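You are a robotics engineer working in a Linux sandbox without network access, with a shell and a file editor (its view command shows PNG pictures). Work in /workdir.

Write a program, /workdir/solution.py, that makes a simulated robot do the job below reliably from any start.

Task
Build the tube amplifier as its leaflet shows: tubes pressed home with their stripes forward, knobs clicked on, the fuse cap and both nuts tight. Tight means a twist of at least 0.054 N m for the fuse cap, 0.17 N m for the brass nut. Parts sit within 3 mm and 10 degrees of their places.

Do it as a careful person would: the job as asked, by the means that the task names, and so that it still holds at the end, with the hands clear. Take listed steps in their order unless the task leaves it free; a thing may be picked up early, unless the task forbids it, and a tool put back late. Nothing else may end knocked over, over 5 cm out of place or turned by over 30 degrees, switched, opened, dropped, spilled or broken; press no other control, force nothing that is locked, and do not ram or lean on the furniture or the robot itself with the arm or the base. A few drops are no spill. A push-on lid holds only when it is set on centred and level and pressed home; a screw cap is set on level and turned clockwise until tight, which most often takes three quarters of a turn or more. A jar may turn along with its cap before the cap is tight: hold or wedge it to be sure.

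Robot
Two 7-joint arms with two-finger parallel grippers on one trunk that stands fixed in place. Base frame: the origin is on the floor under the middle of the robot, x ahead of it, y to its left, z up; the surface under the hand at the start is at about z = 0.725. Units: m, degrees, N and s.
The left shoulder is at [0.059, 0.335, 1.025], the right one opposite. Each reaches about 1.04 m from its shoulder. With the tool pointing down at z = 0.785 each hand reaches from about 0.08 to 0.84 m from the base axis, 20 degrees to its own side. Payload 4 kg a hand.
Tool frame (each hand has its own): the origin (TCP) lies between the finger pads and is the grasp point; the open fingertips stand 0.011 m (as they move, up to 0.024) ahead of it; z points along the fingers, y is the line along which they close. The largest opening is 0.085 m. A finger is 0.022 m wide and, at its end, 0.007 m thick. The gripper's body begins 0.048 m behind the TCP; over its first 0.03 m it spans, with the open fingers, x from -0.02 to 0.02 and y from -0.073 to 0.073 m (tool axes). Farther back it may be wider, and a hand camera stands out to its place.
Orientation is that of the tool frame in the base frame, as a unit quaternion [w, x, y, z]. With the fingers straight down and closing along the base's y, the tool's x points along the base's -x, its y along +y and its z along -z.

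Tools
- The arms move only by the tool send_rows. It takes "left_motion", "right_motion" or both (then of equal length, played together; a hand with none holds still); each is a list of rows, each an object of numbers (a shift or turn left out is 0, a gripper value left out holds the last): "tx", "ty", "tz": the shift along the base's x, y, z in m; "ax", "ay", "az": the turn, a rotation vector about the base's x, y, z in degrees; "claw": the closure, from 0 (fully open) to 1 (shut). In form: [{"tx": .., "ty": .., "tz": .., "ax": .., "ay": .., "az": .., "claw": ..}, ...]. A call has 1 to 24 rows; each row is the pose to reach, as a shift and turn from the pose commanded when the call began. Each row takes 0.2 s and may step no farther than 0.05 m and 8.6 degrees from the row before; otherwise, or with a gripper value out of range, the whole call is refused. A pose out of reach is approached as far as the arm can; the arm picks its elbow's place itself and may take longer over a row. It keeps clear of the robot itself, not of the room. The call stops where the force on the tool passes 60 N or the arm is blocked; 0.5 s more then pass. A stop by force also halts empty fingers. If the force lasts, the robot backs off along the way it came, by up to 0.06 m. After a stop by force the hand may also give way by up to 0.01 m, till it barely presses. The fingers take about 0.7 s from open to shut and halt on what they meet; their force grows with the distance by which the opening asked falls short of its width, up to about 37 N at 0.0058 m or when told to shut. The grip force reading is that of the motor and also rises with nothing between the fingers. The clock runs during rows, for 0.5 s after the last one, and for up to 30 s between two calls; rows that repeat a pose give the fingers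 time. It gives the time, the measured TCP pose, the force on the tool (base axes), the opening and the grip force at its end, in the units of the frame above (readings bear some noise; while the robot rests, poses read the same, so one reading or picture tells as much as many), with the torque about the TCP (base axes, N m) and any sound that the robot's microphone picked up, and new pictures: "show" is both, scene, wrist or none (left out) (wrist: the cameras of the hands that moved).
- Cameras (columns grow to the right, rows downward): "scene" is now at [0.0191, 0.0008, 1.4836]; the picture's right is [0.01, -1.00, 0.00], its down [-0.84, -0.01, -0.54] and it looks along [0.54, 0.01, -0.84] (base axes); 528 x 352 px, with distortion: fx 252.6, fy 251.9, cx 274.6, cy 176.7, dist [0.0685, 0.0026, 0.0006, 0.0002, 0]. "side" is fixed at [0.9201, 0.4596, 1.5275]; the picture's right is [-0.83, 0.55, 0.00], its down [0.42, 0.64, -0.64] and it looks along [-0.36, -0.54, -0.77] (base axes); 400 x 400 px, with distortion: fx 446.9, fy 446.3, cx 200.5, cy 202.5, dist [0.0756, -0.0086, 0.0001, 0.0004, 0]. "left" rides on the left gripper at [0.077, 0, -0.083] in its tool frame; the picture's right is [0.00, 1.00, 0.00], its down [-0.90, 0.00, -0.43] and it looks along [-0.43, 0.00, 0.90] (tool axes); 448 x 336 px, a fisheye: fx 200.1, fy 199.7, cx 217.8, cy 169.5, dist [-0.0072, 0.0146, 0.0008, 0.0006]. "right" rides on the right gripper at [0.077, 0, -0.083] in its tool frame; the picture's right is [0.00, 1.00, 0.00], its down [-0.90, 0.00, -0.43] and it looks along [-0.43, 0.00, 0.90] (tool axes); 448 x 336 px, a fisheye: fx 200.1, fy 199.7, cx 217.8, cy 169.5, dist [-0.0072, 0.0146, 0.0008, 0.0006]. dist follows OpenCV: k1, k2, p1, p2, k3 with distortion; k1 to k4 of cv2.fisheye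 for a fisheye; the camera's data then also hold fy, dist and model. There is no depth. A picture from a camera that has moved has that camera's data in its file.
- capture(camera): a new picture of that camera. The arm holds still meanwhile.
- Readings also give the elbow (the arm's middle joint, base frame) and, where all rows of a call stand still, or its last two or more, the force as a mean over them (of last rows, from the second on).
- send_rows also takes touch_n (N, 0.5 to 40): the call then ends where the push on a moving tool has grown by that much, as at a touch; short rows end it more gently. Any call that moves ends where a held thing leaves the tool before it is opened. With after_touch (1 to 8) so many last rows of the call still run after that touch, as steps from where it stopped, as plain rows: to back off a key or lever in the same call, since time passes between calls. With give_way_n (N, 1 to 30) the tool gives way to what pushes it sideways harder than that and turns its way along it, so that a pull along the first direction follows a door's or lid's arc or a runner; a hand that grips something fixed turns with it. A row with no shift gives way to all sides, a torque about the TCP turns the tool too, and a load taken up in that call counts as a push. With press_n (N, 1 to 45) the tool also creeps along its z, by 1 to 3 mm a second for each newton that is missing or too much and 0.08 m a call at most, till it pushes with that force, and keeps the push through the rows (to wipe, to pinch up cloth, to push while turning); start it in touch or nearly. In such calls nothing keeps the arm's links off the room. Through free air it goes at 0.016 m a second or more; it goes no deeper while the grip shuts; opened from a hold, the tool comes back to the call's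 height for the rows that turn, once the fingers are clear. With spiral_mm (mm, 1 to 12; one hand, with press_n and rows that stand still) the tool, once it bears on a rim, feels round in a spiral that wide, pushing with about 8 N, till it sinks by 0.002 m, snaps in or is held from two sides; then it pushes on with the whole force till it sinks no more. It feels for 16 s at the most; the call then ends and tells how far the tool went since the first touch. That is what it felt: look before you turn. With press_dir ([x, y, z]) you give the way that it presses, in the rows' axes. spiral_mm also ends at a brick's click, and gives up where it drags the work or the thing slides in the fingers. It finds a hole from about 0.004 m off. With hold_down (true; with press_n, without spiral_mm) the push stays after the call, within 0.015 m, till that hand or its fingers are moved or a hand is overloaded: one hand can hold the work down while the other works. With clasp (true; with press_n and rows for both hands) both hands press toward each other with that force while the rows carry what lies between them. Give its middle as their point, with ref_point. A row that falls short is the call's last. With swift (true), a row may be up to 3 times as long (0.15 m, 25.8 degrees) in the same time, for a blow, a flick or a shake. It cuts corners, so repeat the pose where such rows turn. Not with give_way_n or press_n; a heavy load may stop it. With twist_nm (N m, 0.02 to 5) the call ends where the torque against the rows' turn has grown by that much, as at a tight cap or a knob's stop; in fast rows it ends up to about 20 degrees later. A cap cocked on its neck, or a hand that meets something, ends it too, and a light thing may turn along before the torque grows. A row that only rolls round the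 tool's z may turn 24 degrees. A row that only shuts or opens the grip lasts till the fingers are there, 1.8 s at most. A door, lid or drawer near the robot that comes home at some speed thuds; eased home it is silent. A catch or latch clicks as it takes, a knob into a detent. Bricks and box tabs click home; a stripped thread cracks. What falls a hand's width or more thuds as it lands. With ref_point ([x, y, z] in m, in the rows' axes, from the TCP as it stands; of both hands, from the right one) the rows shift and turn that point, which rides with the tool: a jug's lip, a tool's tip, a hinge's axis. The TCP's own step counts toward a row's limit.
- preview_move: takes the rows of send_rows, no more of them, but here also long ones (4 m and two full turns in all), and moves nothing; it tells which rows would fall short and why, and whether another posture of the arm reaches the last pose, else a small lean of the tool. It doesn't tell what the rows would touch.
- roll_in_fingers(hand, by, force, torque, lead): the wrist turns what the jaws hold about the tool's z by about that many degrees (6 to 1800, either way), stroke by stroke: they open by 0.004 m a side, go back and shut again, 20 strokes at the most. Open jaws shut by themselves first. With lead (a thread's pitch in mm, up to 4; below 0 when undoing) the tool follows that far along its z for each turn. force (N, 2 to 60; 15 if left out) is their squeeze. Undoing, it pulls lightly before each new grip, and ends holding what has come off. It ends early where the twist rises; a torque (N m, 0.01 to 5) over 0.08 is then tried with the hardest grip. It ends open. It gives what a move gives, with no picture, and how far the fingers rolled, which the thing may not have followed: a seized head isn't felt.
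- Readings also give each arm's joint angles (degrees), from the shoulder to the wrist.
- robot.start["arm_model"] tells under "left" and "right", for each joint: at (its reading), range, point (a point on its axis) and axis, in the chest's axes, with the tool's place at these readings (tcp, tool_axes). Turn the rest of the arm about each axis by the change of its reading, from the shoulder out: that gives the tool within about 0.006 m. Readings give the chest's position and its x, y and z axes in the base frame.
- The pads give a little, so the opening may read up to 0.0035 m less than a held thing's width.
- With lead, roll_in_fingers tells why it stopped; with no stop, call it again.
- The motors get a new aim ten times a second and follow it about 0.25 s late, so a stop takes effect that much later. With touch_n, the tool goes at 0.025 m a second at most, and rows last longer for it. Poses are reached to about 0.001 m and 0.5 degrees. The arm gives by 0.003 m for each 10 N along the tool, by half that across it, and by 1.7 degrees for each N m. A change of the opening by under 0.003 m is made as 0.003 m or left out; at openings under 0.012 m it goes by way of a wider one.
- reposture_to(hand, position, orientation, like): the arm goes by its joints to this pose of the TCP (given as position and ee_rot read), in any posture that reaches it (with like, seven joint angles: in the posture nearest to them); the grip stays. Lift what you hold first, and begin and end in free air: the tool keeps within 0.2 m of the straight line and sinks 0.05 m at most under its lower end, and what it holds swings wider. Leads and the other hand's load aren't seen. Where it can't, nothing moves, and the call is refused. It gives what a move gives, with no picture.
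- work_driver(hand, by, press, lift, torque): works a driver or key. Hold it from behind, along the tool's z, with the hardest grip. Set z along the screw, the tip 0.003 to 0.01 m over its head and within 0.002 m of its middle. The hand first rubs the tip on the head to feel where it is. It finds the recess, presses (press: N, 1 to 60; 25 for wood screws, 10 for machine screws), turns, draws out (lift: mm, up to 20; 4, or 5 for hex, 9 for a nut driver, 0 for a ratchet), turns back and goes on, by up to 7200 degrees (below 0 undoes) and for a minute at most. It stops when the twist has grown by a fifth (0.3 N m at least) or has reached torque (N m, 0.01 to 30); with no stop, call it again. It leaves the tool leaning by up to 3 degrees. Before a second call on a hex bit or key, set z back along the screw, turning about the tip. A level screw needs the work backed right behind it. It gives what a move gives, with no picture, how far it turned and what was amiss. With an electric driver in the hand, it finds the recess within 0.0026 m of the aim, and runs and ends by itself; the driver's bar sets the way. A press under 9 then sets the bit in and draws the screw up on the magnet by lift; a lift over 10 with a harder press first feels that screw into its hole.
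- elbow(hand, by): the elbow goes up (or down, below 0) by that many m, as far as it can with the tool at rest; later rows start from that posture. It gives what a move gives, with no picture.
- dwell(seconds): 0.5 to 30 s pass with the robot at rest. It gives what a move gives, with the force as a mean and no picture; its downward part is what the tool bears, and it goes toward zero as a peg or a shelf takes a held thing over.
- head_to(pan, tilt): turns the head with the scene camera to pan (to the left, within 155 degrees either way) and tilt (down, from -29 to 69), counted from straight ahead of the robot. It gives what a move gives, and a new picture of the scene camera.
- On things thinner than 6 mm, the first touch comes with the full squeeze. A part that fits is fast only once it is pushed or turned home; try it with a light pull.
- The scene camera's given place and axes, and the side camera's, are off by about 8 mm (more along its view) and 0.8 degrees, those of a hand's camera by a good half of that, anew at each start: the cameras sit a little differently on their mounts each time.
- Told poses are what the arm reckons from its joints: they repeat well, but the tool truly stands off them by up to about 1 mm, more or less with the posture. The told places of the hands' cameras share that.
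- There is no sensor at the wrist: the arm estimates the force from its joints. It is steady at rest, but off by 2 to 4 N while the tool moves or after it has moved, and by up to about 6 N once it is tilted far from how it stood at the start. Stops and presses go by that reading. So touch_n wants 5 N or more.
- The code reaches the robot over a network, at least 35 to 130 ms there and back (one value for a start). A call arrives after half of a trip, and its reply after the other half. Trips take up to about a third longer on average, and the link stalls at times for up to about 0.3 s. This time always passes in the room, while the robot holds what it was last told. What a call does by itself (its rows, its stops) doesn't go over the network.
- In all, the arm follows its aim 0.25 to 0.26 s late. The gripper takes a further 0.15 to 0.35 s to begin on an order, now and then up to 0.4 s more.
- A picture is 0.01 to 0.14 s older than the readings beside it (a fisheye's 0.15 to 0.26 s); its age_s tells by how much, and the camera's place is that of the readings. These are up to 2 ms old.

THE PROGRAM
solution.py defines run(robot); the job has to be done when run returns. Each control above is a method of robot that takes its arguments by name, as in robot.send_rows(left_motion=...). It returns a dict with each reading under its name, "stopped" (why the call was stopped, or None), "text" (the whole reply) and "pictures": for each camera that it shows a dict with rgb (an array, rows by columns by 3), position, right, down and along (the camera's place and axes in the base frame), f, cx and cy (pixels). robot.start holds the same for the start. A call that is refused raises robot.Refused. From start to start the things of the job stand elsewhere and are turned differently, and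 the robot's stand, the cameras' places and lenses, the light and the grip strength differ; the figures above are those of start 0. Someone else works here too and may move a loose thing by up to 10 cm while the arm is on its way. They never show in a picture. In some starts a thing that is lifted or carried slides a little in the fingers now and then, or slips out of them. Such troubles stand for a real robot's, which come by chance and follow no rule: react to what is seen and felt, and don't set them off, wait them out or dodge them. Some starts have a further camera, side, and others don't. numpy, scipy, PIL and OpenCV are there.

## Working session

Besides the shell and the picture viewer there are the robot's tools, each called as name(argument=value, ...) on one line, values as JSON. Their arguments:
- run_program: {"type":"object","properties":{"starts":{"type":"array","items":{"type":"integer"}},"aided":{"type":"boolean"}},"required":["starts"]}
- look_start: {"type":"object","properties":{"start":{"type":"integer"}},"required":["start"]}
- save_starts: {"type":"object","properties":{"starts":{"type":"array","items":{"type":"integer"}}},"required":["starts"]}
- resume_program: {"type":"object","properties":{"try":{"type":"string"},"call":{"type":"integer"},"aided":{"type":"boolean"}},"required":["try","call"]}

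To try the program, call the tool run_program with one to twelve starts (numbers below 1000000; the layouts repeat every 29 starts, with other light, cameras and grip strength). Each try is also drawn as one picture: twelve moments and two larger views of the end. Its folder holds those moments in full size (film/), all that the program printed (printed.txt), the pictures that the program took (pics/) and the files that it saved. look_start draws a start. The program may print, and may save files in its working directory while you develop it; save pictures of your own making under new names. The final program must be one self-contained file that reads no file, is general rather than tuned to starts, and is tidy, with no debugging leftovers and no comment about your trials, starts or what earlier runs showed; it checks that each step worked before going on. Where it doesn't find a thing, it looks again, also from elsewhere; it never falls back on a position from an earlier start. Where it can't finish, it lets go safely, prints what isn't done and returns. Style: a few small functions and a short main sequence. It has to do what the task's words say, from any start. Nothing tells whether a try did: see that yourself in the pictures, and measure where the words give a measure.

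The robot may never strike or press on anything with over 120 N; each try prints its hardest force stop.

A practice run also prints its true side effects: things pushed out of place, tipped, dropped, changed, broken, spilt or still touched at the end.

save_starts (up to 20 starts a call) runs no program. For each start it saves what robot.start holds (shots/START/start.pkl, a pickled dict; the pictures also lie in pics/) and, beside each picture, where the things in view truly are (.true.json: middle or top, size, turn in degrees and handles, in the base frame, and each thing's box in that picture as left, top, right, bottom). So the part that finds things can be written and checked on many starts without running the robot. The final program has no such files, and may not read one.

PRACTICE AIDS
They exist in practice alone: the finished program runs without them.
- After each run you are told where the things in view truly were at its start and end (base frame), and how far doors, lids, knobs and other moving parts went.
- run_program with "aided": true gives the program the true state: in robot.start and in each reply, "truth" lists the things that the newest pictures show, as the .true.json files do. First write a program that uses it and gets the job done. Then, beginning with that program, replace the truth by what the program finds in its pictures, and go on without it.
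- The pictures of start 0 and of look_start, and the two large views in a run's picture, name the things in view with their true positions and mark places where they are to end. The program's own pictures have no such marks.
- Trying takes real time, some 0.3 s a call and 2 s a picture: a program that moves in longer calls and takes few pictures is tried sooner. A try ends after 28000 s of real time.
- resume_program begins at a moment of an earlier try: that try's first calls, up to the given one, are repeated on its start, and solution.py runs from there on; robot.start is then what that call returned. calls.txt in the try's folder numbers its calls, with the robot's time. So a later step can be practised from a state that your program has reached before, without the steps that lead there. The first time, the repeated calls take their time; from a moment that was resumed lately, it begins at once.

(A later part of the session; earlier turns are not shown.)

```bash
cd /workdir && ls -la . src runs && cat src/a_core.py src/b_view.py src/c_arm.py
```

```text
.:
total 116
drwxr-xr-x  8 agent agent  4096 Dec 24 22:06 .
drwxr-xr-x 22 root  root   4096 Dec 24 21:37 ..
-rw-r--r--  1 agent agent  1362 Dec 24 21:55 ba0.pkl
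-rw-r--r--  1 agent agent   200 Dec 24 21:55 dev.py
-rw-r--r--  1 agent agent  2139 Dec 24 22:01 fake.py
-rw-r--r--  1 agent agent   508 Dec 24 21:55 m1.py
-rw-r--r--  1 agent agent  2165 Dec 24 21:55 m2.py
-rw-r--r--  1 agent agent  1750 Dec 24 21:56 m3.py
-rw-r--r--  1 agent agent  1360 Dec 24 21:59 m4.py
-rw-r--r--  1 agent agent  1581 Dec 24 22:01 m5.py
-rw-r--r--  1 agent agent  1643 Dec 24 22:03 m6.py
-rw-r--r--  1 agent agent  1061 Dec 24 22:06 m7.py
-rw-r--r--  1 agent agent   738 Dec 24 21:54 mont.py
drwxr-xr-x  2 agent agent  4096 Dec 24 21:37 pics
drwxr-xr-x 21 agent agent  4096 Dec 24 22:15 runs
drwxr-xr-x 31 agent agent  4096 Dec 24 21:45 shots
-rw-r--r--  1 agent agent 28205 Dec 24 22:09 solution.py
drwxr-xr-x  2 agent agent  4096 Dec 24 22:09 src
drwxr-xr-x  3 agent agent  4096 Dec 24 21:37 start0
-rw-r--r--  1 agent agent   665 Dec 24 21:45 truth.py
-rw-r--r--  1 agent agent   263 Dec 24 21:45 up.py
drwxr-xr-x  2 agent agent  4096 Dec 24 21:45 v

runs:
total 84
drwxr-xr-x 21 agent agent 4096 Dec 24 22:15 .
drwxr-xr-x  8 agent agent 4096 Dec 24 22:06 ..
drwxr-xr-x  3 agent agent 4096 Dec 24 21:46 003_start3
drwxr-xr-x  4 agent agent 4096 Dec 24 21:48 004_start0
drwxr-xr-x  4 agent agent 4096 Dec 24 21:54 005_start0
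drwxr-xr-x  4 agent agent 4096 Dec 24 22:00 006_start0
drwxr-xr-x  4 agent agent 4096 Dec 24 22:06 007_start0
drwxr-xr-x  4 agent agent 4096 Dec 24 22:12 008_start1
drwxr-xr-x  4 agent agent 4096 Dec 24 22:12 008_start2
drwxr-xr-x  4 agent agent 4096 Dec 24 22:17 009_start0
drwxr-xr-x  4 agent agent 4096 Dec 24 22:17 009_start10
drwxr-xr-x  4 agent agent 4096 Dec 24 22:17 009_start13
drwxr-xr-x  4 agent agent 4096 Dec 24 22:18 009_start16
drwxr-xr-x  4 agent agent 4096 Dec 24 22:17 009_start19
drwxr-xr-x  4 agent agent 4096 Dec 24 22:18 009_start20
drwxr-xr-x  4 agent agent 4096 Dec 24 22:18 009_start21
drwxr-xr-x  4 agent agent 4096 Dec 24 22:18 009_start23
drwxr-xr-x  4 agent agent 4096 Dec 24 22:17 009_start4
drwxr-xr-x  4 agent agent 4096 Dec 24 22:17 009_start5
drwxr-xr-x  4 agent agent 4096 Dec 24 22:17 009_start7
drwxr-xr-x  4 agent agent 4096 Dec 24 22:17 009_start8

src:
total 48
drwxr-xr-x 2 agent agent 4096 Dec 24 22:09 .
drwxr-xr-x 8 agent agent 4096 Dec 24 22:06 ..
-rw-r--r-- 1 agent agent 1405 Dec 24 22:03 a_core.py
-rw-r--r-- 1 agent agent 2540 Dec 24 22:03 b_view.py
-rw-r--r-- 1 agent agent 7965 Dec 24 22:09 c_arm.py
-rw-r--r-- 1 agent agent 6500 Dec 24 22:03 d_chassis.py
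-rw-r--r-- 1 agent agent 6427 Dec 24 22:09 e_space.py
-rw-r--r-- 1 agent agent 3368 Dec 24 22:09 x_collect.py
-rw-r--r-- 1 agent agent 1643 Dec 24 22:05 x_explore.py
import cv2
import numpy as np
from scipy import ndimage, optimize
from scipy.spatial.transform import Rotation

X, Y, UP = np.eye(3)


def unit(v):
    v = np.asarray(v, float)
    return v / (np.linalg.norm(v, axis=-1, keepdims=True) + 1e-12)


def cross(a, b):
    return np.array([a[1] * b[2] - a[2] * b[1], a[2] * b[0] - a[0] * b[2], a[0] * b[1] - a[1] * b[0]])


def rotmat(w):
    return cv2.Rodrigues(np.asarray(w, float))[0]


def rotvec(R):
    return Rotation.from_matrix(R).as_rotvec()


def turn(axis, degrees):
    return rotmat(unit(axis) * np.radians(degrees))


def angle_between(a, b):
    return np.degrees(np.arccos(np.clip(unit(a) @ unit(b), -1, 1)))


def angle_about(axis, a, b):
    """The turn about the axis that takes a to b, in degrees."""
    return np.degrees(np.arctan2(cross(a, b) @ axis, a @ b - (a @ axis) * (b @ axis)))


def wrap(degrees):
    return (degrees + 180) % 360 - 180


def heading(degrees):
    return np.array([np.cos(np.radians(degrees)), np.sin(np.radians(degrees)), 0.0])


def frame(z, x):
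    """Axes (as columns) with the given z and an x as near to the given one as can be."""
    z = unit(z)
    x = unit(x - z * (x @ z))
    return np.c_[x, cross(z, x), z]


def down(azimuth, tilt=0.0):
    """Tool axes with the fingers down and the camera towards the azimuth; a tilt raises the camera."""
    return frame(-UP, heading(azimuth)) @ turn(Y, tilt)


class View:
    """A picture and its camera. mount (turn, shift in the camera's axes) corrects the told pose."""

    def __init__(self, picture, mount):
        self.rgb = picture['rgb'].astype(np.float32)
        self.told_at = np.array(picture['position'], float)
        self.told_axes = frame(picture['along'], np.array(picture['right'], float))
        self.focal = np.array([picture['f'], picture['fy']])
        self.centre = np.array([picture['cx'], picture['cy']])
        self.dist = np.array(picture['dist'], float)
        self.fisheye = picture['model'] == 'fisheye'
        self.mount = mount

    def pose(self, mount=None):
        mount = self.mount if mount is None else mount
        return self.told_at + self.told_axes @ mount[3:], self.told_axes @ rotmat(mount[:3])

    def project(self, points, mount=None):
        at, axes = self.pose(mount)
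        c, k = (np.asarray(points) - at) @ axes, self.dist
        if self.fisheye:
            radius = np.hypot(c[..., 0], c[..., 1]) + 1e-9
            angle = np.arctan2(radius, c[..., 2])
            s = angle * angle
            scale = angle * (1 + s * (k[0] + s * (k[1] + s * (k[2] + s * k[3])))) / radius
        else:
            depth = np.maximum(c[..., 2], 1e-3)
            s = (c[..., 0] ** 2 + c[..., 1] ** 2) / depth ** 2
            scale = (1 + s * (k[0] + s * k[1])) / depth
        return c[..., :2] * scale[..., None] * self.focal + self.centre

    def rays(self, pixels):
        flat, k = (np.asarray(pixels, float) - self.centre) / self.focal, self.dist
        seen = np.linalg.norm(flat, axis=-1) + 1e-9
        true = seen
        for _ in range(5):
            s = true * true
            true = seen / (1 + s * (k[0] + s * (k[1] + self.fisheye * s * (k[2] + s * k[3]))))
        angle = true if self.fisheye else np.arctan(true)
        local = np.concatenate([flat * (np.sin(angle) / seen)[..., None], np.cos(angle)[..., None]], -1)
        return local @ self.pose()[1].T

    def sample(self, points, image=None):
        """The picture's colours at a grid of points."""
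        uv = self.project(points).astype(np.float32)
        return cv2.remap(self.rgb if image is None else image, uv[..., 0], uv[..., 1], cv2.INTER_LINEAR)

    def shows(self, points):
        """Whether points lie well inside the picture."""
        uv = self.project(points)
        inside = (uv > 4).all(-1) & (uv < np.array(self.rgb.shape[1::-1]) - 5).all(-1)
        return inside & ((np.linalg.norm(uv - self.centre, axis=-1) < 205) | (not self.fisheye))


UPPER_ARM, FOREARM, HAND = 0.4208, 0.3143, 0.3095
CAMERA_AT, CAMERA_ALONG = np.array([0.0778, 0, -0.0825]), unit([-0.431, 0, 0.902])
MAX_OPENING = 0.085


class Trouble(Exception):
    """A step did not work."""


def tip_ahead(opening):
    """How far the fingertips stand ahead of the TCP."""
    return np.sqrt(0.0572 ** 2 - (opening / 2 - 0.0052) ** 2) - 0.0327


class Arm:
    """One arm with its gripper and camera. aim is the pose last commanded."""

    def __init__(self, cell, name):
        self.cell, self.robot, self.name = cell, cell.robot, name
        self.side = 1 if name == 'left' else -1
        self.shoulder = np.array([0.059, 0.335 * self.side, 1.025])
        self.model = self.robot.start['arm_model'][name]
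        self.mount = np.zeros(6)
        self.load = np.zeros((0, 4))
        self.aim = self.at, self.axes

    def reading(self, key):
        return np.array(self.cell.reply[f'{self.name}_{key}'], float)

    @property
    def at(self):
        return self.reading('position')

    @property
    def axes(self):
        return Rotation.from_quat(np.roll(self.reading('ee_rot'), -1)).as_matrix()

    @property
    def opening(self):
        return float(self.reading('width'))

    def forward(self, joints):
        """The tool's pose at these joint angles, and each joint's point and axis."""
        R, shift, pivots, axes = np.eye(3), np.array(self.robot.start['chest position']), [], []
        for point, axis, angle in zip(self.model['point'], self.model['axis'], joints - self.model['at']):
            pivots.append(R @ point + shift)
            axes.append(R @ axis)
            R = R @ rotmat(np.multiply(axis, np.radians(angle)))
            shift = pivots[-1] - R @ point
        x, _, z = np.array(self.model['tool_axes'])
        return R @ self.model['tcp'] + shift, R @ frame(z, x), np.array(pivots), np.array(axes)

    def rows_are_safe(self, poses):
        """Whether the joints, moving as little as they can through the poses, keep in range with the elbow high."""
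        joints, (low, high) = self.reading('joint angles'), np.transpose(self.model['range'])
        for at, axes in poses:
            for _ in range(3):
                tool_at, tool_axes, pivots, hinges = self.forward(joints)
                error = np.r_[at - tool_at, 0.3 * cv2.Rodrigues(axes @ tool_axes.T)[0].ravel()]
                J = np.r_[np.cross(hinges, tool_at - pivots).T, 0.3 * hinges.T]
                joints = joints + np.degrees(J.T @ np.linalg.solve(J @ J.T + 2e-4 * np.eye(6), error))
            elbow, highest = pivots[3], self.forward(self.joints_for(at, axes)[0])[2][3]
            if (np.abs(error).max() > 0.003 or (joints < low + 4).any() or (joints > high - 4).any()
                    or elbow[1] < min(self.cell.wall + 0.10, self.reading('elbow')[1] - 0.005)):
                return False
        return np.linalg.norm(elbow - highest) < 0.12

    def joints_for(self, at, axes):
        """Joint angles with the elbow up, and the distance from shoulder to wrist."""
        reach = at - HAND * axes[:, 2] - self.shoulder
        span = np.linalg.norm(reach)
        across = unit([-reach[1], reach[0], 0])
        fold = np.arccos(np.clip((span ** 2 - UPPER_ARM ** 2 - FOREARM ** 2) / (2 * UPPER_ARM * FOREARM), -1, 1))
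        lean = np.arccos(reach[2] / span) - np.arctan2(FOREARM * np.sin(fold), UPPER_ARM + FOREARM * np.cos(fold))
        forearm = rotmat(across * (lean + fold))[:, 2]
        hinge = unit(cross(forearm, axes[:, 2]))
        return np.array([-self.side * np.degrees(np.arctan2(reach[1], reach[0])), np.degrees(lean), 0, np.degrees(fold),
                         self.side * angle_about(forearm, across, hinge), angle_between(forearm, axes[:, 2]),
                         self.side * angle_about(axes[:, 2], hinge, -axes[:, 1])]), span

    def strain(self, at, axes):
        """0 for an easy pose, growing towards the arm's limits, and infinite beyond them."""
        joints, span = self.joints_for(at, axes)
        wrist = at - HAND * axes[:, 2]
        used = np.array([(span - 0.67) / 0.058, (joints[3] - 120) / 20, (abs(joints[4]) - 120) / 40,
                         (joints[5] - 100) / 13, (30 - joints[5]) / 20, (abs(joints[6]) - 125) / 40,
                         (self.cell.wall + 0.14 - wrist[1]) / 0.05, (-0.12 - self.side * wrist[1]) / 0.18])
        return np.inf if used.max() > 1 else float(np.sum(np.maximum(used, 0) ** 2))

    def send(self, poses, **options):
        """Play poses (at, axes) as rows; tell why the call stopped, if it did."""
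        claw = {'claw': options.pop('claw')} if 'claw' in options else {}
        at, axes = self.aim
        rows = [dict(zip(('tx', 'ty', 'tz', 'ax', 'ay', 'az'),
                         map(float, np.r_[p - at, np.degrees(rotvec(R @ axes.T))])), **claw) for p, R in poses]
        self.cell.reply = self.robot.send_rows(**{self.name + '_motion': rows}, **options)
        stopped = self.cell.reply['stopped']
        self.aim = (self.at, self.axes) if stopped or 'press_n' in options else poses[-1]
        return stopped

    def path(self, start, goal, step=0.045, turn_step=8.2):
        """Poses along a straight line; the wrist rolls the way that keeps it within its range."""
        (at0, axes0), (at, axes) = start, goal
        lean = unit(cross(axes0[:, 2], axes[:, 2])) * np.radians(angle_between(axes0[:, 2], axes[:, 2]))
        spin = angle_about(axes[:, 2], rotmat(lean) @ axes0[:, 0], axes[:, 0])

        def pose(s):
            return at0 + s * (at - at0), rotmat(s * lean) @ axes0 @ turn(UP, s * spin)

        if abs(spin) > 20:
            rolls = [self.side * self.joints_for(*pose(s))[0][6] for s in np.linspace(0, 1, 7)]
            spin += rolls[-1] - np.unwrap(rolls, period=360)[-1]
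        turned = np.hypot(np.degrees(np.linalg.norm(lean)), spin)
        count = int(np.ceil(max(np.linalg.norm(at - at0) / step, turned / turn_step, 1)))
        return [pose((i + 1) / count) for i in range(count)]

    def play(self, poses, chunk=21, **options):
        for first in range(0, len(poses), chunk):
            stopped = self.send(poses[first:first + chunk], **options)
            if stopped:
                return stopped

    def line(self, at, axes=None, step=0.045, **options):
        return self.play(self.path(self.aim, (at, self.aim[1] if axes is None else axes), step), **options)

    def glide(self, stations):
        """Go through free air by way of the stations: in rows where the elbow stays well placed, else by the joints."""
        legs = list(zip([self.aim] + stations, stations))
        poses = [pose for leg in legs for pose in self.path(*leg)]
        if self.rows_are_safe(poses):
            return self.play(poses)
        if len(stations) > 1:
            return any([self.glide([station]) for station in stations])
        now, goal = self.reading('joint angles'), self.joints_for(*stations[0])[0]
        middle, middle_axes = self.forward((now + goal) / 2)[:2]
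        halfway = (self.aim[0] + stations[0][0]) / 2
        if np.linalg.norm(middle - halfway) > 0.04 and np.abs(goal - now).max() > 30:
            return self.reposture(halfway, middle_axes, (now + goal) / 2) or self.glide(stations)
        return self.reposture(*stations[0], goal)

    def reposture(self, at, axes, like):
        quaternion = np.roll(Rotation.from_matrix(axes).as_quat(), 1)
        self.cell.reply = self.robot.reposture_to(hand=self.name, position=at.tolist(), orientation=quaternion.tolist(),
                                                  like=like.tolist())
        self.aim = (self.at, self.axes) if self.cell.reply['stopped'] else (at, axes)
        return self.cell.reply['stopped']

    def set_opening(self, opening):
        self.send([self.aim], claw=float(np.clip(1 - opening / MAX_OPENING, 0, 1)))
        return self.opening

    def picture(self):
        return View(self.robot.capture(camera=self.name)['pictures'][self.name], self.mount)
```

```bash
cd /workdir && cat src/d_chassis.py src/e_space.py src/x_collect.py
```

```text
# The chassis's frame: origin on its top plate amid the sockets, x to the right, y to the back.
TABLE_Z, MAT_Z, DECK_Z = 0.725, 0.735, 0.770
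DECK_X, DECK_FRONT, DECK_BACK = 0.130, -0.0704, 0.0800
SOCKETS = [np.array([x, 0, 0.014]) for x in (-0.0645, -0.0222, 0.0222, 0.0645)]
SHAFTS = [np.array([x, -0.047, 0]) for x in (-0.061, 0, 0.061)]
STUDS = [np.array([x, 0, 0.051]) for x in (-0.117, 0.117)]
FUSE_HOLDER = np.array([0.0752, 0.0553, 0.022])
TRANSFORMER = np.array([-0.032, 0.058, 0.036])

PIN_HOLES = np.array([0.0093 * heading(a) for a in np.arange(22.5, 360, 45)])
DIAL_TICKS = np.array([0.0155 * heading(a) for a in np.arange(-45, 226, 27)])
SPOTS = ([(p, PIN_HOLES, 0.04) for p in SOCKETS] + [(p, DIAL_TICKS, 0.012) for p in SHAFTS]
         + [(np.array([p[0], -0.0216, 0]), np.zeros((1, 3)), 0.06) for p in SOCKETS])
EDGES = ([(np.array([s * DECK_X, y, 0]), s * X) for s in (-1, 1) for y in np.r_[-0.06:-0.01:4j, 0.015:0.07:4j]]
         + [(np.array([x, DECK_FRONT, 0]), -Y) for x in np.r_[-0.12:-0.08:3j, -0.042:-0.022:2j, 0.022:0.042:2j, 0.08:0.12:3j]]
         + [(np.array([x, DECK_BACK, 0]), Y) for x in np.r_[-0.12:-0.09:3j, 0.02:0.12:7j]])


def plane_grid(at, axes, half_x, half_y, cell):
    """Points of a plane; rows run along its y, columns along its x."""
    xs, ys = (np.arange(-round(h / cell), round(h / cell) + 1) * cell for h in (half_x, half_y))
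    return at + xs[None, :, None] * axes[:, 0] + ys[:, None, None] * axes[:, 1]


def match_pattern(image, grid, pattern, half, yaws):
    """The best place and yaw of pattern(x, y) in a picture of a level grid, and its score."""
    cell = grid[0, 1, 0] - grid[0, 0, 0]
    best = (-np.inf,)
    for yaw in yaws:
        local = plane_grid(np.zeros(3), turn(UP, -yaw), half, half, cell)
        template = pattern(local[..., 0], local[..., 1]).astype(np.float32)
        score = cv2.filter2D(image, -1, template / np.abs(template).sum(), borderType=cv2.BORDER_CONSTANT)
        if score.max() > best[0]:
            best = (score.max(), grid[np.unravel_index(score.argmax(), score.shape)], yaw)
    return best


def deck_pattern(x, y):
    """Light where the top plate is, dark just round it and at the transformer and the fuse holder."""
    outside = np.maximum(np.abs(x) - DECK_X, np.maximum(DECK_FRONT - y, y - DECK_BACK))
    dark = (((outside > 0) & (outside < 0.012)) | (np.hypot(x - FUSE_HOLDER[0], y - FUSE_HOLDER[1]) < 0.009)
            | ((np.abs(x - TRANSFORMER[0]) < 0.034) & (np.abs(y - TRANSFORMER[1]) < 0.02)))
    light = (outside < 0) & ~dark & ((outside > -0.02) | (y > 0.025))
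    return light / light.sum() - dark / dark.sum()


def search_chassis(view, near, reach, yaws, cell):
    grid = plane_grid(np.r_[near[:2], DECK_Z], np.eye(3), reach + 0.17, reach + 0.17, cell)
    blue = view.sample(grid)[..., 2]
    _, at, yaw = match_pattern(np.minimum(blue / np.percentile(blue, 93), 1), grid, deck_pattern, 0.17, yaws)
    return at, turn(UP, yaw)


def find_spot(view, at, axes, dots, least, reach):
    """The pixel where a group of dark dots best fits, near a point of the chassis."""
    cell, margin = 0.0003, np.abs(dots).max() + 0.004
    grid = plane_grid(at, axes, margin + reach, margin + reach, cell)
    patch = np.log(view.sample(grid)[..., 1] + 8)
    darkness = np.clip(cv2.GaussianBlur(patch, (0, 0), 7) - cv2.GaussianBlur(patch, (0, 0), 2), -3 * least, 5 * least)
    middle, n = len(grid) // 2, int(reach / cell)
    shifts = np.round(dots[:, :2] / cell).astype(int) + middle
    score = np.mean([darkness[v - n:v + n + 1, u - n:u + n + 1] for u, v in shifts], 0)
    v, u = np.unravel_index(score.argmax(), score.shape)
    if score.max() > least and 0 < min(u, v) and max(u, v) < 2 * n:
        weight = np.maximum(score - 0.8 * score.max(), 0) * (np.hypot(*np.ogrid[-v:2 * n + 1 - v, -u:2 * n + 1 - u]) < 4)
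        v, u = (np.array(ndimage.center_of_mass(weight)) - n) * cell
        return view.project(at + axes @ [u, v, 0])


def find_edge(view, at, outward, along, reach):
    """The pixel where the light top plate ends, and the edge's normal in the picture."""
    grid = plane_grid(at, np.c_[outward, along], reach + 0.002, 0.004, 0.0002)
    profile = ((view.sample(grid)[..., 2] / 255) ** 2.2).mean(0)
    drop = -ndimage.gaussian_filter1d(profile, 3, order=1)
    i = drop.argmax()
    if 9 < i < len(drop) - 10 and profile[i + 10] < 0.7 * profile[i - 10] and profile[i - 10] > 0.03:
        point = grid[len(grid) // 2, i]
        tangent = unit(view.project(point + 0.002 * along) - view.project(point))
        return view.project(point), np.array([-tangent[1], tangent[0]])


def chassis_marks(view, pose, reach):
    """Rows (point of the chassis, its pixel, the direction in which that pixel is known)."""
    at, axes = pose
    rows = []
    for point, dots, least in SPOTS:
        pixel = find_spot(view, at + axes @ point, axes, dots, least, reach) if view.shows(at + axes @ point) else None
        if pixel is not None:
            rows += [np.r_[point, pixel, direction] for direction in np.eye(2) * (1.5 if len(dots) > 1 else 1)]
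    for point, outward in EDGES:
        if view.shows(at + axes @ point):
            found = find_edge(view, at + axes @ point, axes @ outward, axes @ cross(UP, outward), reach)
            rows += [np.r_[point, found[0], 0.6 * found[1]]] if found else []
    return np.reshape(rows, (-1, 7))


def fit_chassis(sightings, pose, spread, mounts=()):
    """The pose that fits the sightings (view, marks) best; the cameras' mounts that are given are fitted in place.
    spread tells how far the pose may turn and shift. Also gives which marks agree."""
    def posed(x):
        return pose[0] + x[3:6], rotmat(x[:3]) @ pose[1]

    def misses(x):
        at, axes = posed(x)
        for i, mount in enumerate(mounts):
            mount[:] = x[6 + 6 * i:12 + 6 * i]
        return np.concatenate([np.sum((view.project(at + m[:, :3] @ axes.T) - m[:, 3:5]) * m[:, 5:], 1)
                               for view, m in sightings])

    scale = np.r_[spread, np.tile([0.01] * 3 + [0.005] * 3, len(mounts))]
    x = np.r_[np.zeros(6), np.ravel(mounts)]
    for tolerance in (3.0, 0.5):
        weights = 1 / np.sqrt(1 + (misses(x) / (4 * tolerance)) ** 2)
        for _ in range(4):
            x = optimize.least_squares(lambda x: np.r_[weights * misses(x), 0.4 * x / scale], x, x_scale=scale, method='lm').x
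            weights = 1 / np.sqrt(1 + (misses(x) / tolerance) ** 2)
    return posed(x), np.abs(misses(x)) < 1.0


class Solid:
    """A box, or a cylinder about its z, by its middle, axes and half sizes."""

    def __init__(self, at, axes, half, cylinder=False):
        self.at, self.axes, self.half, self.cylinder = np.asarray(at, float), axes, np.asarray(half, float), cylinder

    def moved(self, pose):
        return Solid(pose[0] + pose[1] @ self.at, pose[1] @ self.axes, self.half, self.cylinder)

    def distance(self, points):
        local = (points - self.at) @ self.axes
        if self.cylinder:
            beyond = np.stack([np.hypot(local[..., 0], local[..., 1]), np.abs(local[..., 2])], -1) - self.half[1:]
        else:
            beyond = np.abs(local) - self.half
        return np.linalg.norm(np.maximum(beyond, 0), axis=-1) + np.minimum(beyond.max(-1), 0)


def box(low, high):
    return Solid(np.add(low, high) / 2, np.eye(3), np.subtract(high, low) / 2)


def post(foot, radius, height):
    return Solid(np.asarray(foot) + UP * height / 2, np.eye(3), [radius, radius, abs(height) / 2], True)


def hand_balls(opening):
    """Balls (x, y, z, radius in the tool's frame) that fill the gripper, its camera and the wrist."""
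    y, tip = opening / 2, tip_ahead(opening)
    half = [(x, y + 0.0035, tip - back, 0.0042) for x in (-0.0078, 0, 0.0078) for back in (0.0035, 0.011, 0.019, 0.027)]
    half += [(x, y + out, tip - back, 0.009) for x in (-0.007, 0.007)
             for out, back in ((0.007, 0.038), (0.012, 0.048), (0.023, 0.049))]
    half += [(x, out, z, 0.012) for x in (-0.009, 0.009)
             for out, z in ((0.008, -0.060), (y / 2 + 0.018, tip - 0.062), (y / 2 + 0.040, tip - 0.066))]
    half += [(0, y / 4 + 0.047, -0.085, 0.017), (-0.05, 0.009, -0.074, 0.014), (-0.048, 0.008, -0.094, 0.015),
             (0.082, 0.013, -0.099, 0.02), (0.08, 0.032, -0.101, 0.018), (0.058, 0.02, -0.118, 0.024)]
    middle = [(0, 0, -0.094, 0.037), (0, 0, -0.12, 0.042), (0, 0, -0.16, 0.047), (0, 0, -0.21, 0.05),
              (0, 0, -0.26, 0.06), (0, 0, -HAND, 0.08)]
    return np.vstack([half, np.multiply(half, [1, -1, 1, 1]), middle])


def clearances(balls, poses, solids):
    """For each pose of the tool, the least gap between its balls and the solids."""
    points = np.array([at + balls[:, :3] @ axes.T for at, axes in poses])
    low, high = points.min((0, 1)), points.max((0, 1))
    gaps = np.full(len(poses), 0.05)
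    for solid in solids:
        if np.linalg.norm(solid.at - np.clip(solid.at, low, high)) < np.linalg.norm(solid.half) + 0.1:
            gaps = np.minimum(gaps, (solid.distance(points) - balls[:, 3]).min(1))
    return gaps


def chassis_solids():
    return ([box([-0.137, DECK_FRONT - 0.002, -0.035], [0.137, DECK_BACK, 0]),
             box(TRANSFORMER - [0.034, 0.018, TRANSFORMER[2]], TRANSFORMER + [0.034, 0.018, 0]),
             post(FUSE_HOLDER, 0.007, -FUSE_HOLDER[2])]
            + [post(p, 0.018, -p[2]) for p in SOCKETS] + [post(p, 0.003, -p[2]) for p in STUDS]
            + [post(p, 0.003, 0.015) for p in SHAFTS])


# The mat's frame: origin under its middle on the floor, x away from the robot, y to the left.
MAT = box([-0.14, -0.27, TABLE_Z], [0.14, 0.27, MAT_Z])
RACK = box([-0.005, 0.150, MAT_Z], [0.130, 0.272, 0.751])
FUSE_STAND = post([0.105, -0.24, MAT_Z], 0.009, 0.012)
ROOM = [box([-1, -1, 0.5], [1, 1, TABLE_Z]), box([-1, -0.8, 0.5], [1, -0.58, 2]), box([0.24, -0.6, 1.15], [0.5, 0.6, 1.4]),
        Solid([0.26, 0, 0.845], turn(Y, 31), [0.025, 0.215, 0.16])]


def raised(arm, pose, height):
    """The pose lifted to a height, and drawn towards the shoulder as far as the arm needs."""
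    at, axes = pose
    at = np.r_[at[:2], max(at[2], height)]
    while at[2] > pose[0][2] and arm.joints_for(at, axes)[1] > 0.722:
        at = at + 0.005 * unit((arm.shoulder - at) * [1, 1, 0])
    return at, axes


def travel(arm, at, axes):
    """Go to a pose by the lowest way that clears everything known."""
    balls, solids = np.vstack([hand_balls(arm.opening), arm.load]), arm.cell.solids(arm)
    start, goal = arm.aim, (at, axes)
    ends = clearances(balls, [start, goal], solids) - 0.002
    best = (-np.inf, None)
    for height in (0, 0.82, 0.86, 0.90, 0.94, 0.98, 1.03, 1.08):
        stations = [raised(arm, pose, height) for pose in (start, goal) if pose[0][2] < height - 0.01] + [goal]
        poses = [pose for leg in zip([start] + stations, stations) for pose in arm.path(*leg, 0.015, 10)]
        away = np.linalg.norm(np.array([p for p, _ in poses])[:, None] - [start[0], at], axis=2)
        spare = (clearances(balls, poses, solids) - np.minimum((ends + 0.3 * away).min(1), 0.025)).min()
        if spare > best[0] + 0.001:
            best = (spare, stations)
        if spare >= 0:
            break
    if arm.glide(best[1]) or np.linalg.norm(arm.at - at) > 0.006:
        raise Trouble(f'the {arm.name} hand did not get to {at.round(3)}')


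def viewpoint(arm, target, distance, azimuth=None, slant=10.0, unlike=()):
    """A clear, easy pose whose camera shows the target from about this azimuth and slant, and not from those unlike."""
    balls, solids = np.vstack([hand_balls(arm.opening), arm.load]), arm.cell.solids(arm)
    preferred = angle_about(UP, X, arm.aim[1][:, 0]) if azimuth is None else azimuth
    choices = []
    for turned in range(0, 360, 15):
        for lean in (-15, 0, 12, 25, 38):
            for farther in (0, 0.03, 0.07):
                axes = down(turned, 25.5 - lean)
                at = target - axes @ (CAMERA_AT + CAMERA_ALONG * (distance + farther))
                cost = (wrap(turned - preferred) / (90 if azimuth is None else 30)) ** 2 + ((lean - slant) / 14) ** 2
                cost += farther / 0.02 + sum(max(0, 32 - angle_between(axes @ CAMERA_ALONG, u)) / 4 for u in unlike)
                choices.append((cost, at, axes))
    best = (np.inf, None)
    for cost, at, axes in sorted(choices, key=lambda choice: choice[0]):
        if cost < best[0]:
            cost += 2 * arm.strain(at, axes)
            if cost < best[0] and clearances(balls, [(at, axes)], solids)[0] > 0.015:
                best = (cost, (at, axes))
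    if best[1] is None:
        raise Trouble(f'the {arm.name} camera cannot look at {target.round(3)}')
    return best[1]


def look(arm, target, distance, **wishes):
    travel(arm, *viewpoint(arm, target, distance, **wishes))
    return arm.picture()


def park(arm):
    travel(arm, np.array([0.36, 0.33 * arm.side, 0.99]), down(-60 * arm.side))
import time, pickle
np.set_printoptions(precision=4,suppress=True,linewidth=170)
class Cell:
    def __init__(s,robot):
        s.robot=robot; s.reply=robot.start; s.left=Arm(s,'left'); s.right=Arm(s,'right'); s.truth={}
        s.note(robot.start)
        T=list(s.truth.values())
        pl=[t for t in T if t['name']=='guard plate'][0]; R=turn(UP,pl['yaw']+90)
        s.mat=(np.r_[pl['centre'][:2],0]-R@[0.095,0,0],R); s.wall=s.mat[0][1]-0.58
    def note(s,r):
        for t in r.get('truth') or []:
            if 'size' in t: s.truth[(t['name'],round(t['centre'][0],2),round(t['centre'][1],2))]=t
    def solids(s,arm):
        out=[x.moved(s.mat) for x in ROOM+[MAT,RACK,box([-0.1,0.33,0.7],[0.2,0.6,0.80])]]
        for t in s.truth.values():
            if t['name']=='amplifier chassis':
                R=turn(UP,t['yaw']); out+=[x.moved((np.r_[t['centre'][:2],0.772]-R@[0,0.005,0],R)) for x in chassis_solids()]
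            elif 'mat' not in t['name'] and 'shirt' not in t['name'] and 'plate' not in t['name']:
                out.append(post([*t['centre'][:2],0.725],max(t['size'])/2 if t['tilt'] else t['size'][0]/2,t['foot_top_z'][1]-0.725))
        return out
def run(robot):
    g=Cell(robot); S=[]; T0=time.time()
    def snap(name,tag,**kw):
        r=robot.capture(camera=name); g.note(r); a=getattr(g,name,None)
        S.append(dict(tag=tag,hand=name,pic=r['pictures'][name],pose=(a.at,a.axes) if a else None,**kw))
    def lk(a,tag,target,d,**kw):
        try: travel(a,*viewpoint(a,target,d,**kw))
        except (Trouble,robot.Refused) as e: print('TROUBLE',tag,e,g.reply['stopped']); return None
        snap(a.name,tag,target=target); return a.axes@CAMERA_ALONG
    park(g.left); park(g.right)
    r=robot.head_to(pan=0,tilt=50); g.note(r); S.append(dict(tag='scene',hand='scene',pic=r['pictures']['scene']))
    ch=[t for t in g.truth.values() if t['name']=='amplifier chassis'][0]; C=np.r_[ch['centre'][:2],0.77]
    for a in (g.left,g.right):
        d=C-a.shoulder; out=angle_about(UP,X,d*[1,1,0])
        for az,sl,dist in ((-125,25,0.22),(-60,0,0.21),(0,-15,0.22),(60,0,0.21),(125,25,0.22)):
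            lk(a,'calib',C,dist,azimuth=out+az*a.side,slant=sl)
        M=g.mat[0]
        for (x,y),az in (((-0.13,0.2),110),((0.06,0.27),110),((-0.03,0.25),20)):
            t=M+[x,y*a.side,0.735]; lk(a,'survey',t,0.29,azimuth=angle_about(UP,X,(t-a.shoulder)*[1,1,0])+az*a.side,slant=5)
        T=[t for t in g.truth.values() if t['name'] not in('amplifier chassis',) and 'mat' not in t['name'] and 'shirt' not in t['name']]
        mine=[t for t in T if (('tube' in t['name'] or 'cover' in t['name'])==(a is g.left))]
        if a is g.right and not any(t['name']=='fuse' for t in mine): mine.append(dict(name='fuse',centre=g.mat[0]+g.mat[1]@[0.105,-0.24,0.751]))
        done=[]
        for t in mine:
            c=np.array(t['centre'])
            if any(np.linalg.norm(c-e)<0.035 for e in done): continue
            done.append(c)
            dist=0.2 if a is g.left or 'plate' in t['name'] else 0.165
            u=lk(a,t['name'],c,dist,slant=10)
            if u is not None: lk(a,t['name'],c,dist,slant=25,unlike=[u])
        park(a)
    pickle.dump(dict(shots=S,truth=list(g.truth.values())),open('shots.pkl','wb'))
    print('pics',len(S),'t',g.reply['t'],'real',time.time()-T0,{k:v for k,v in g.reply.items() if 'so far' in k})
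```

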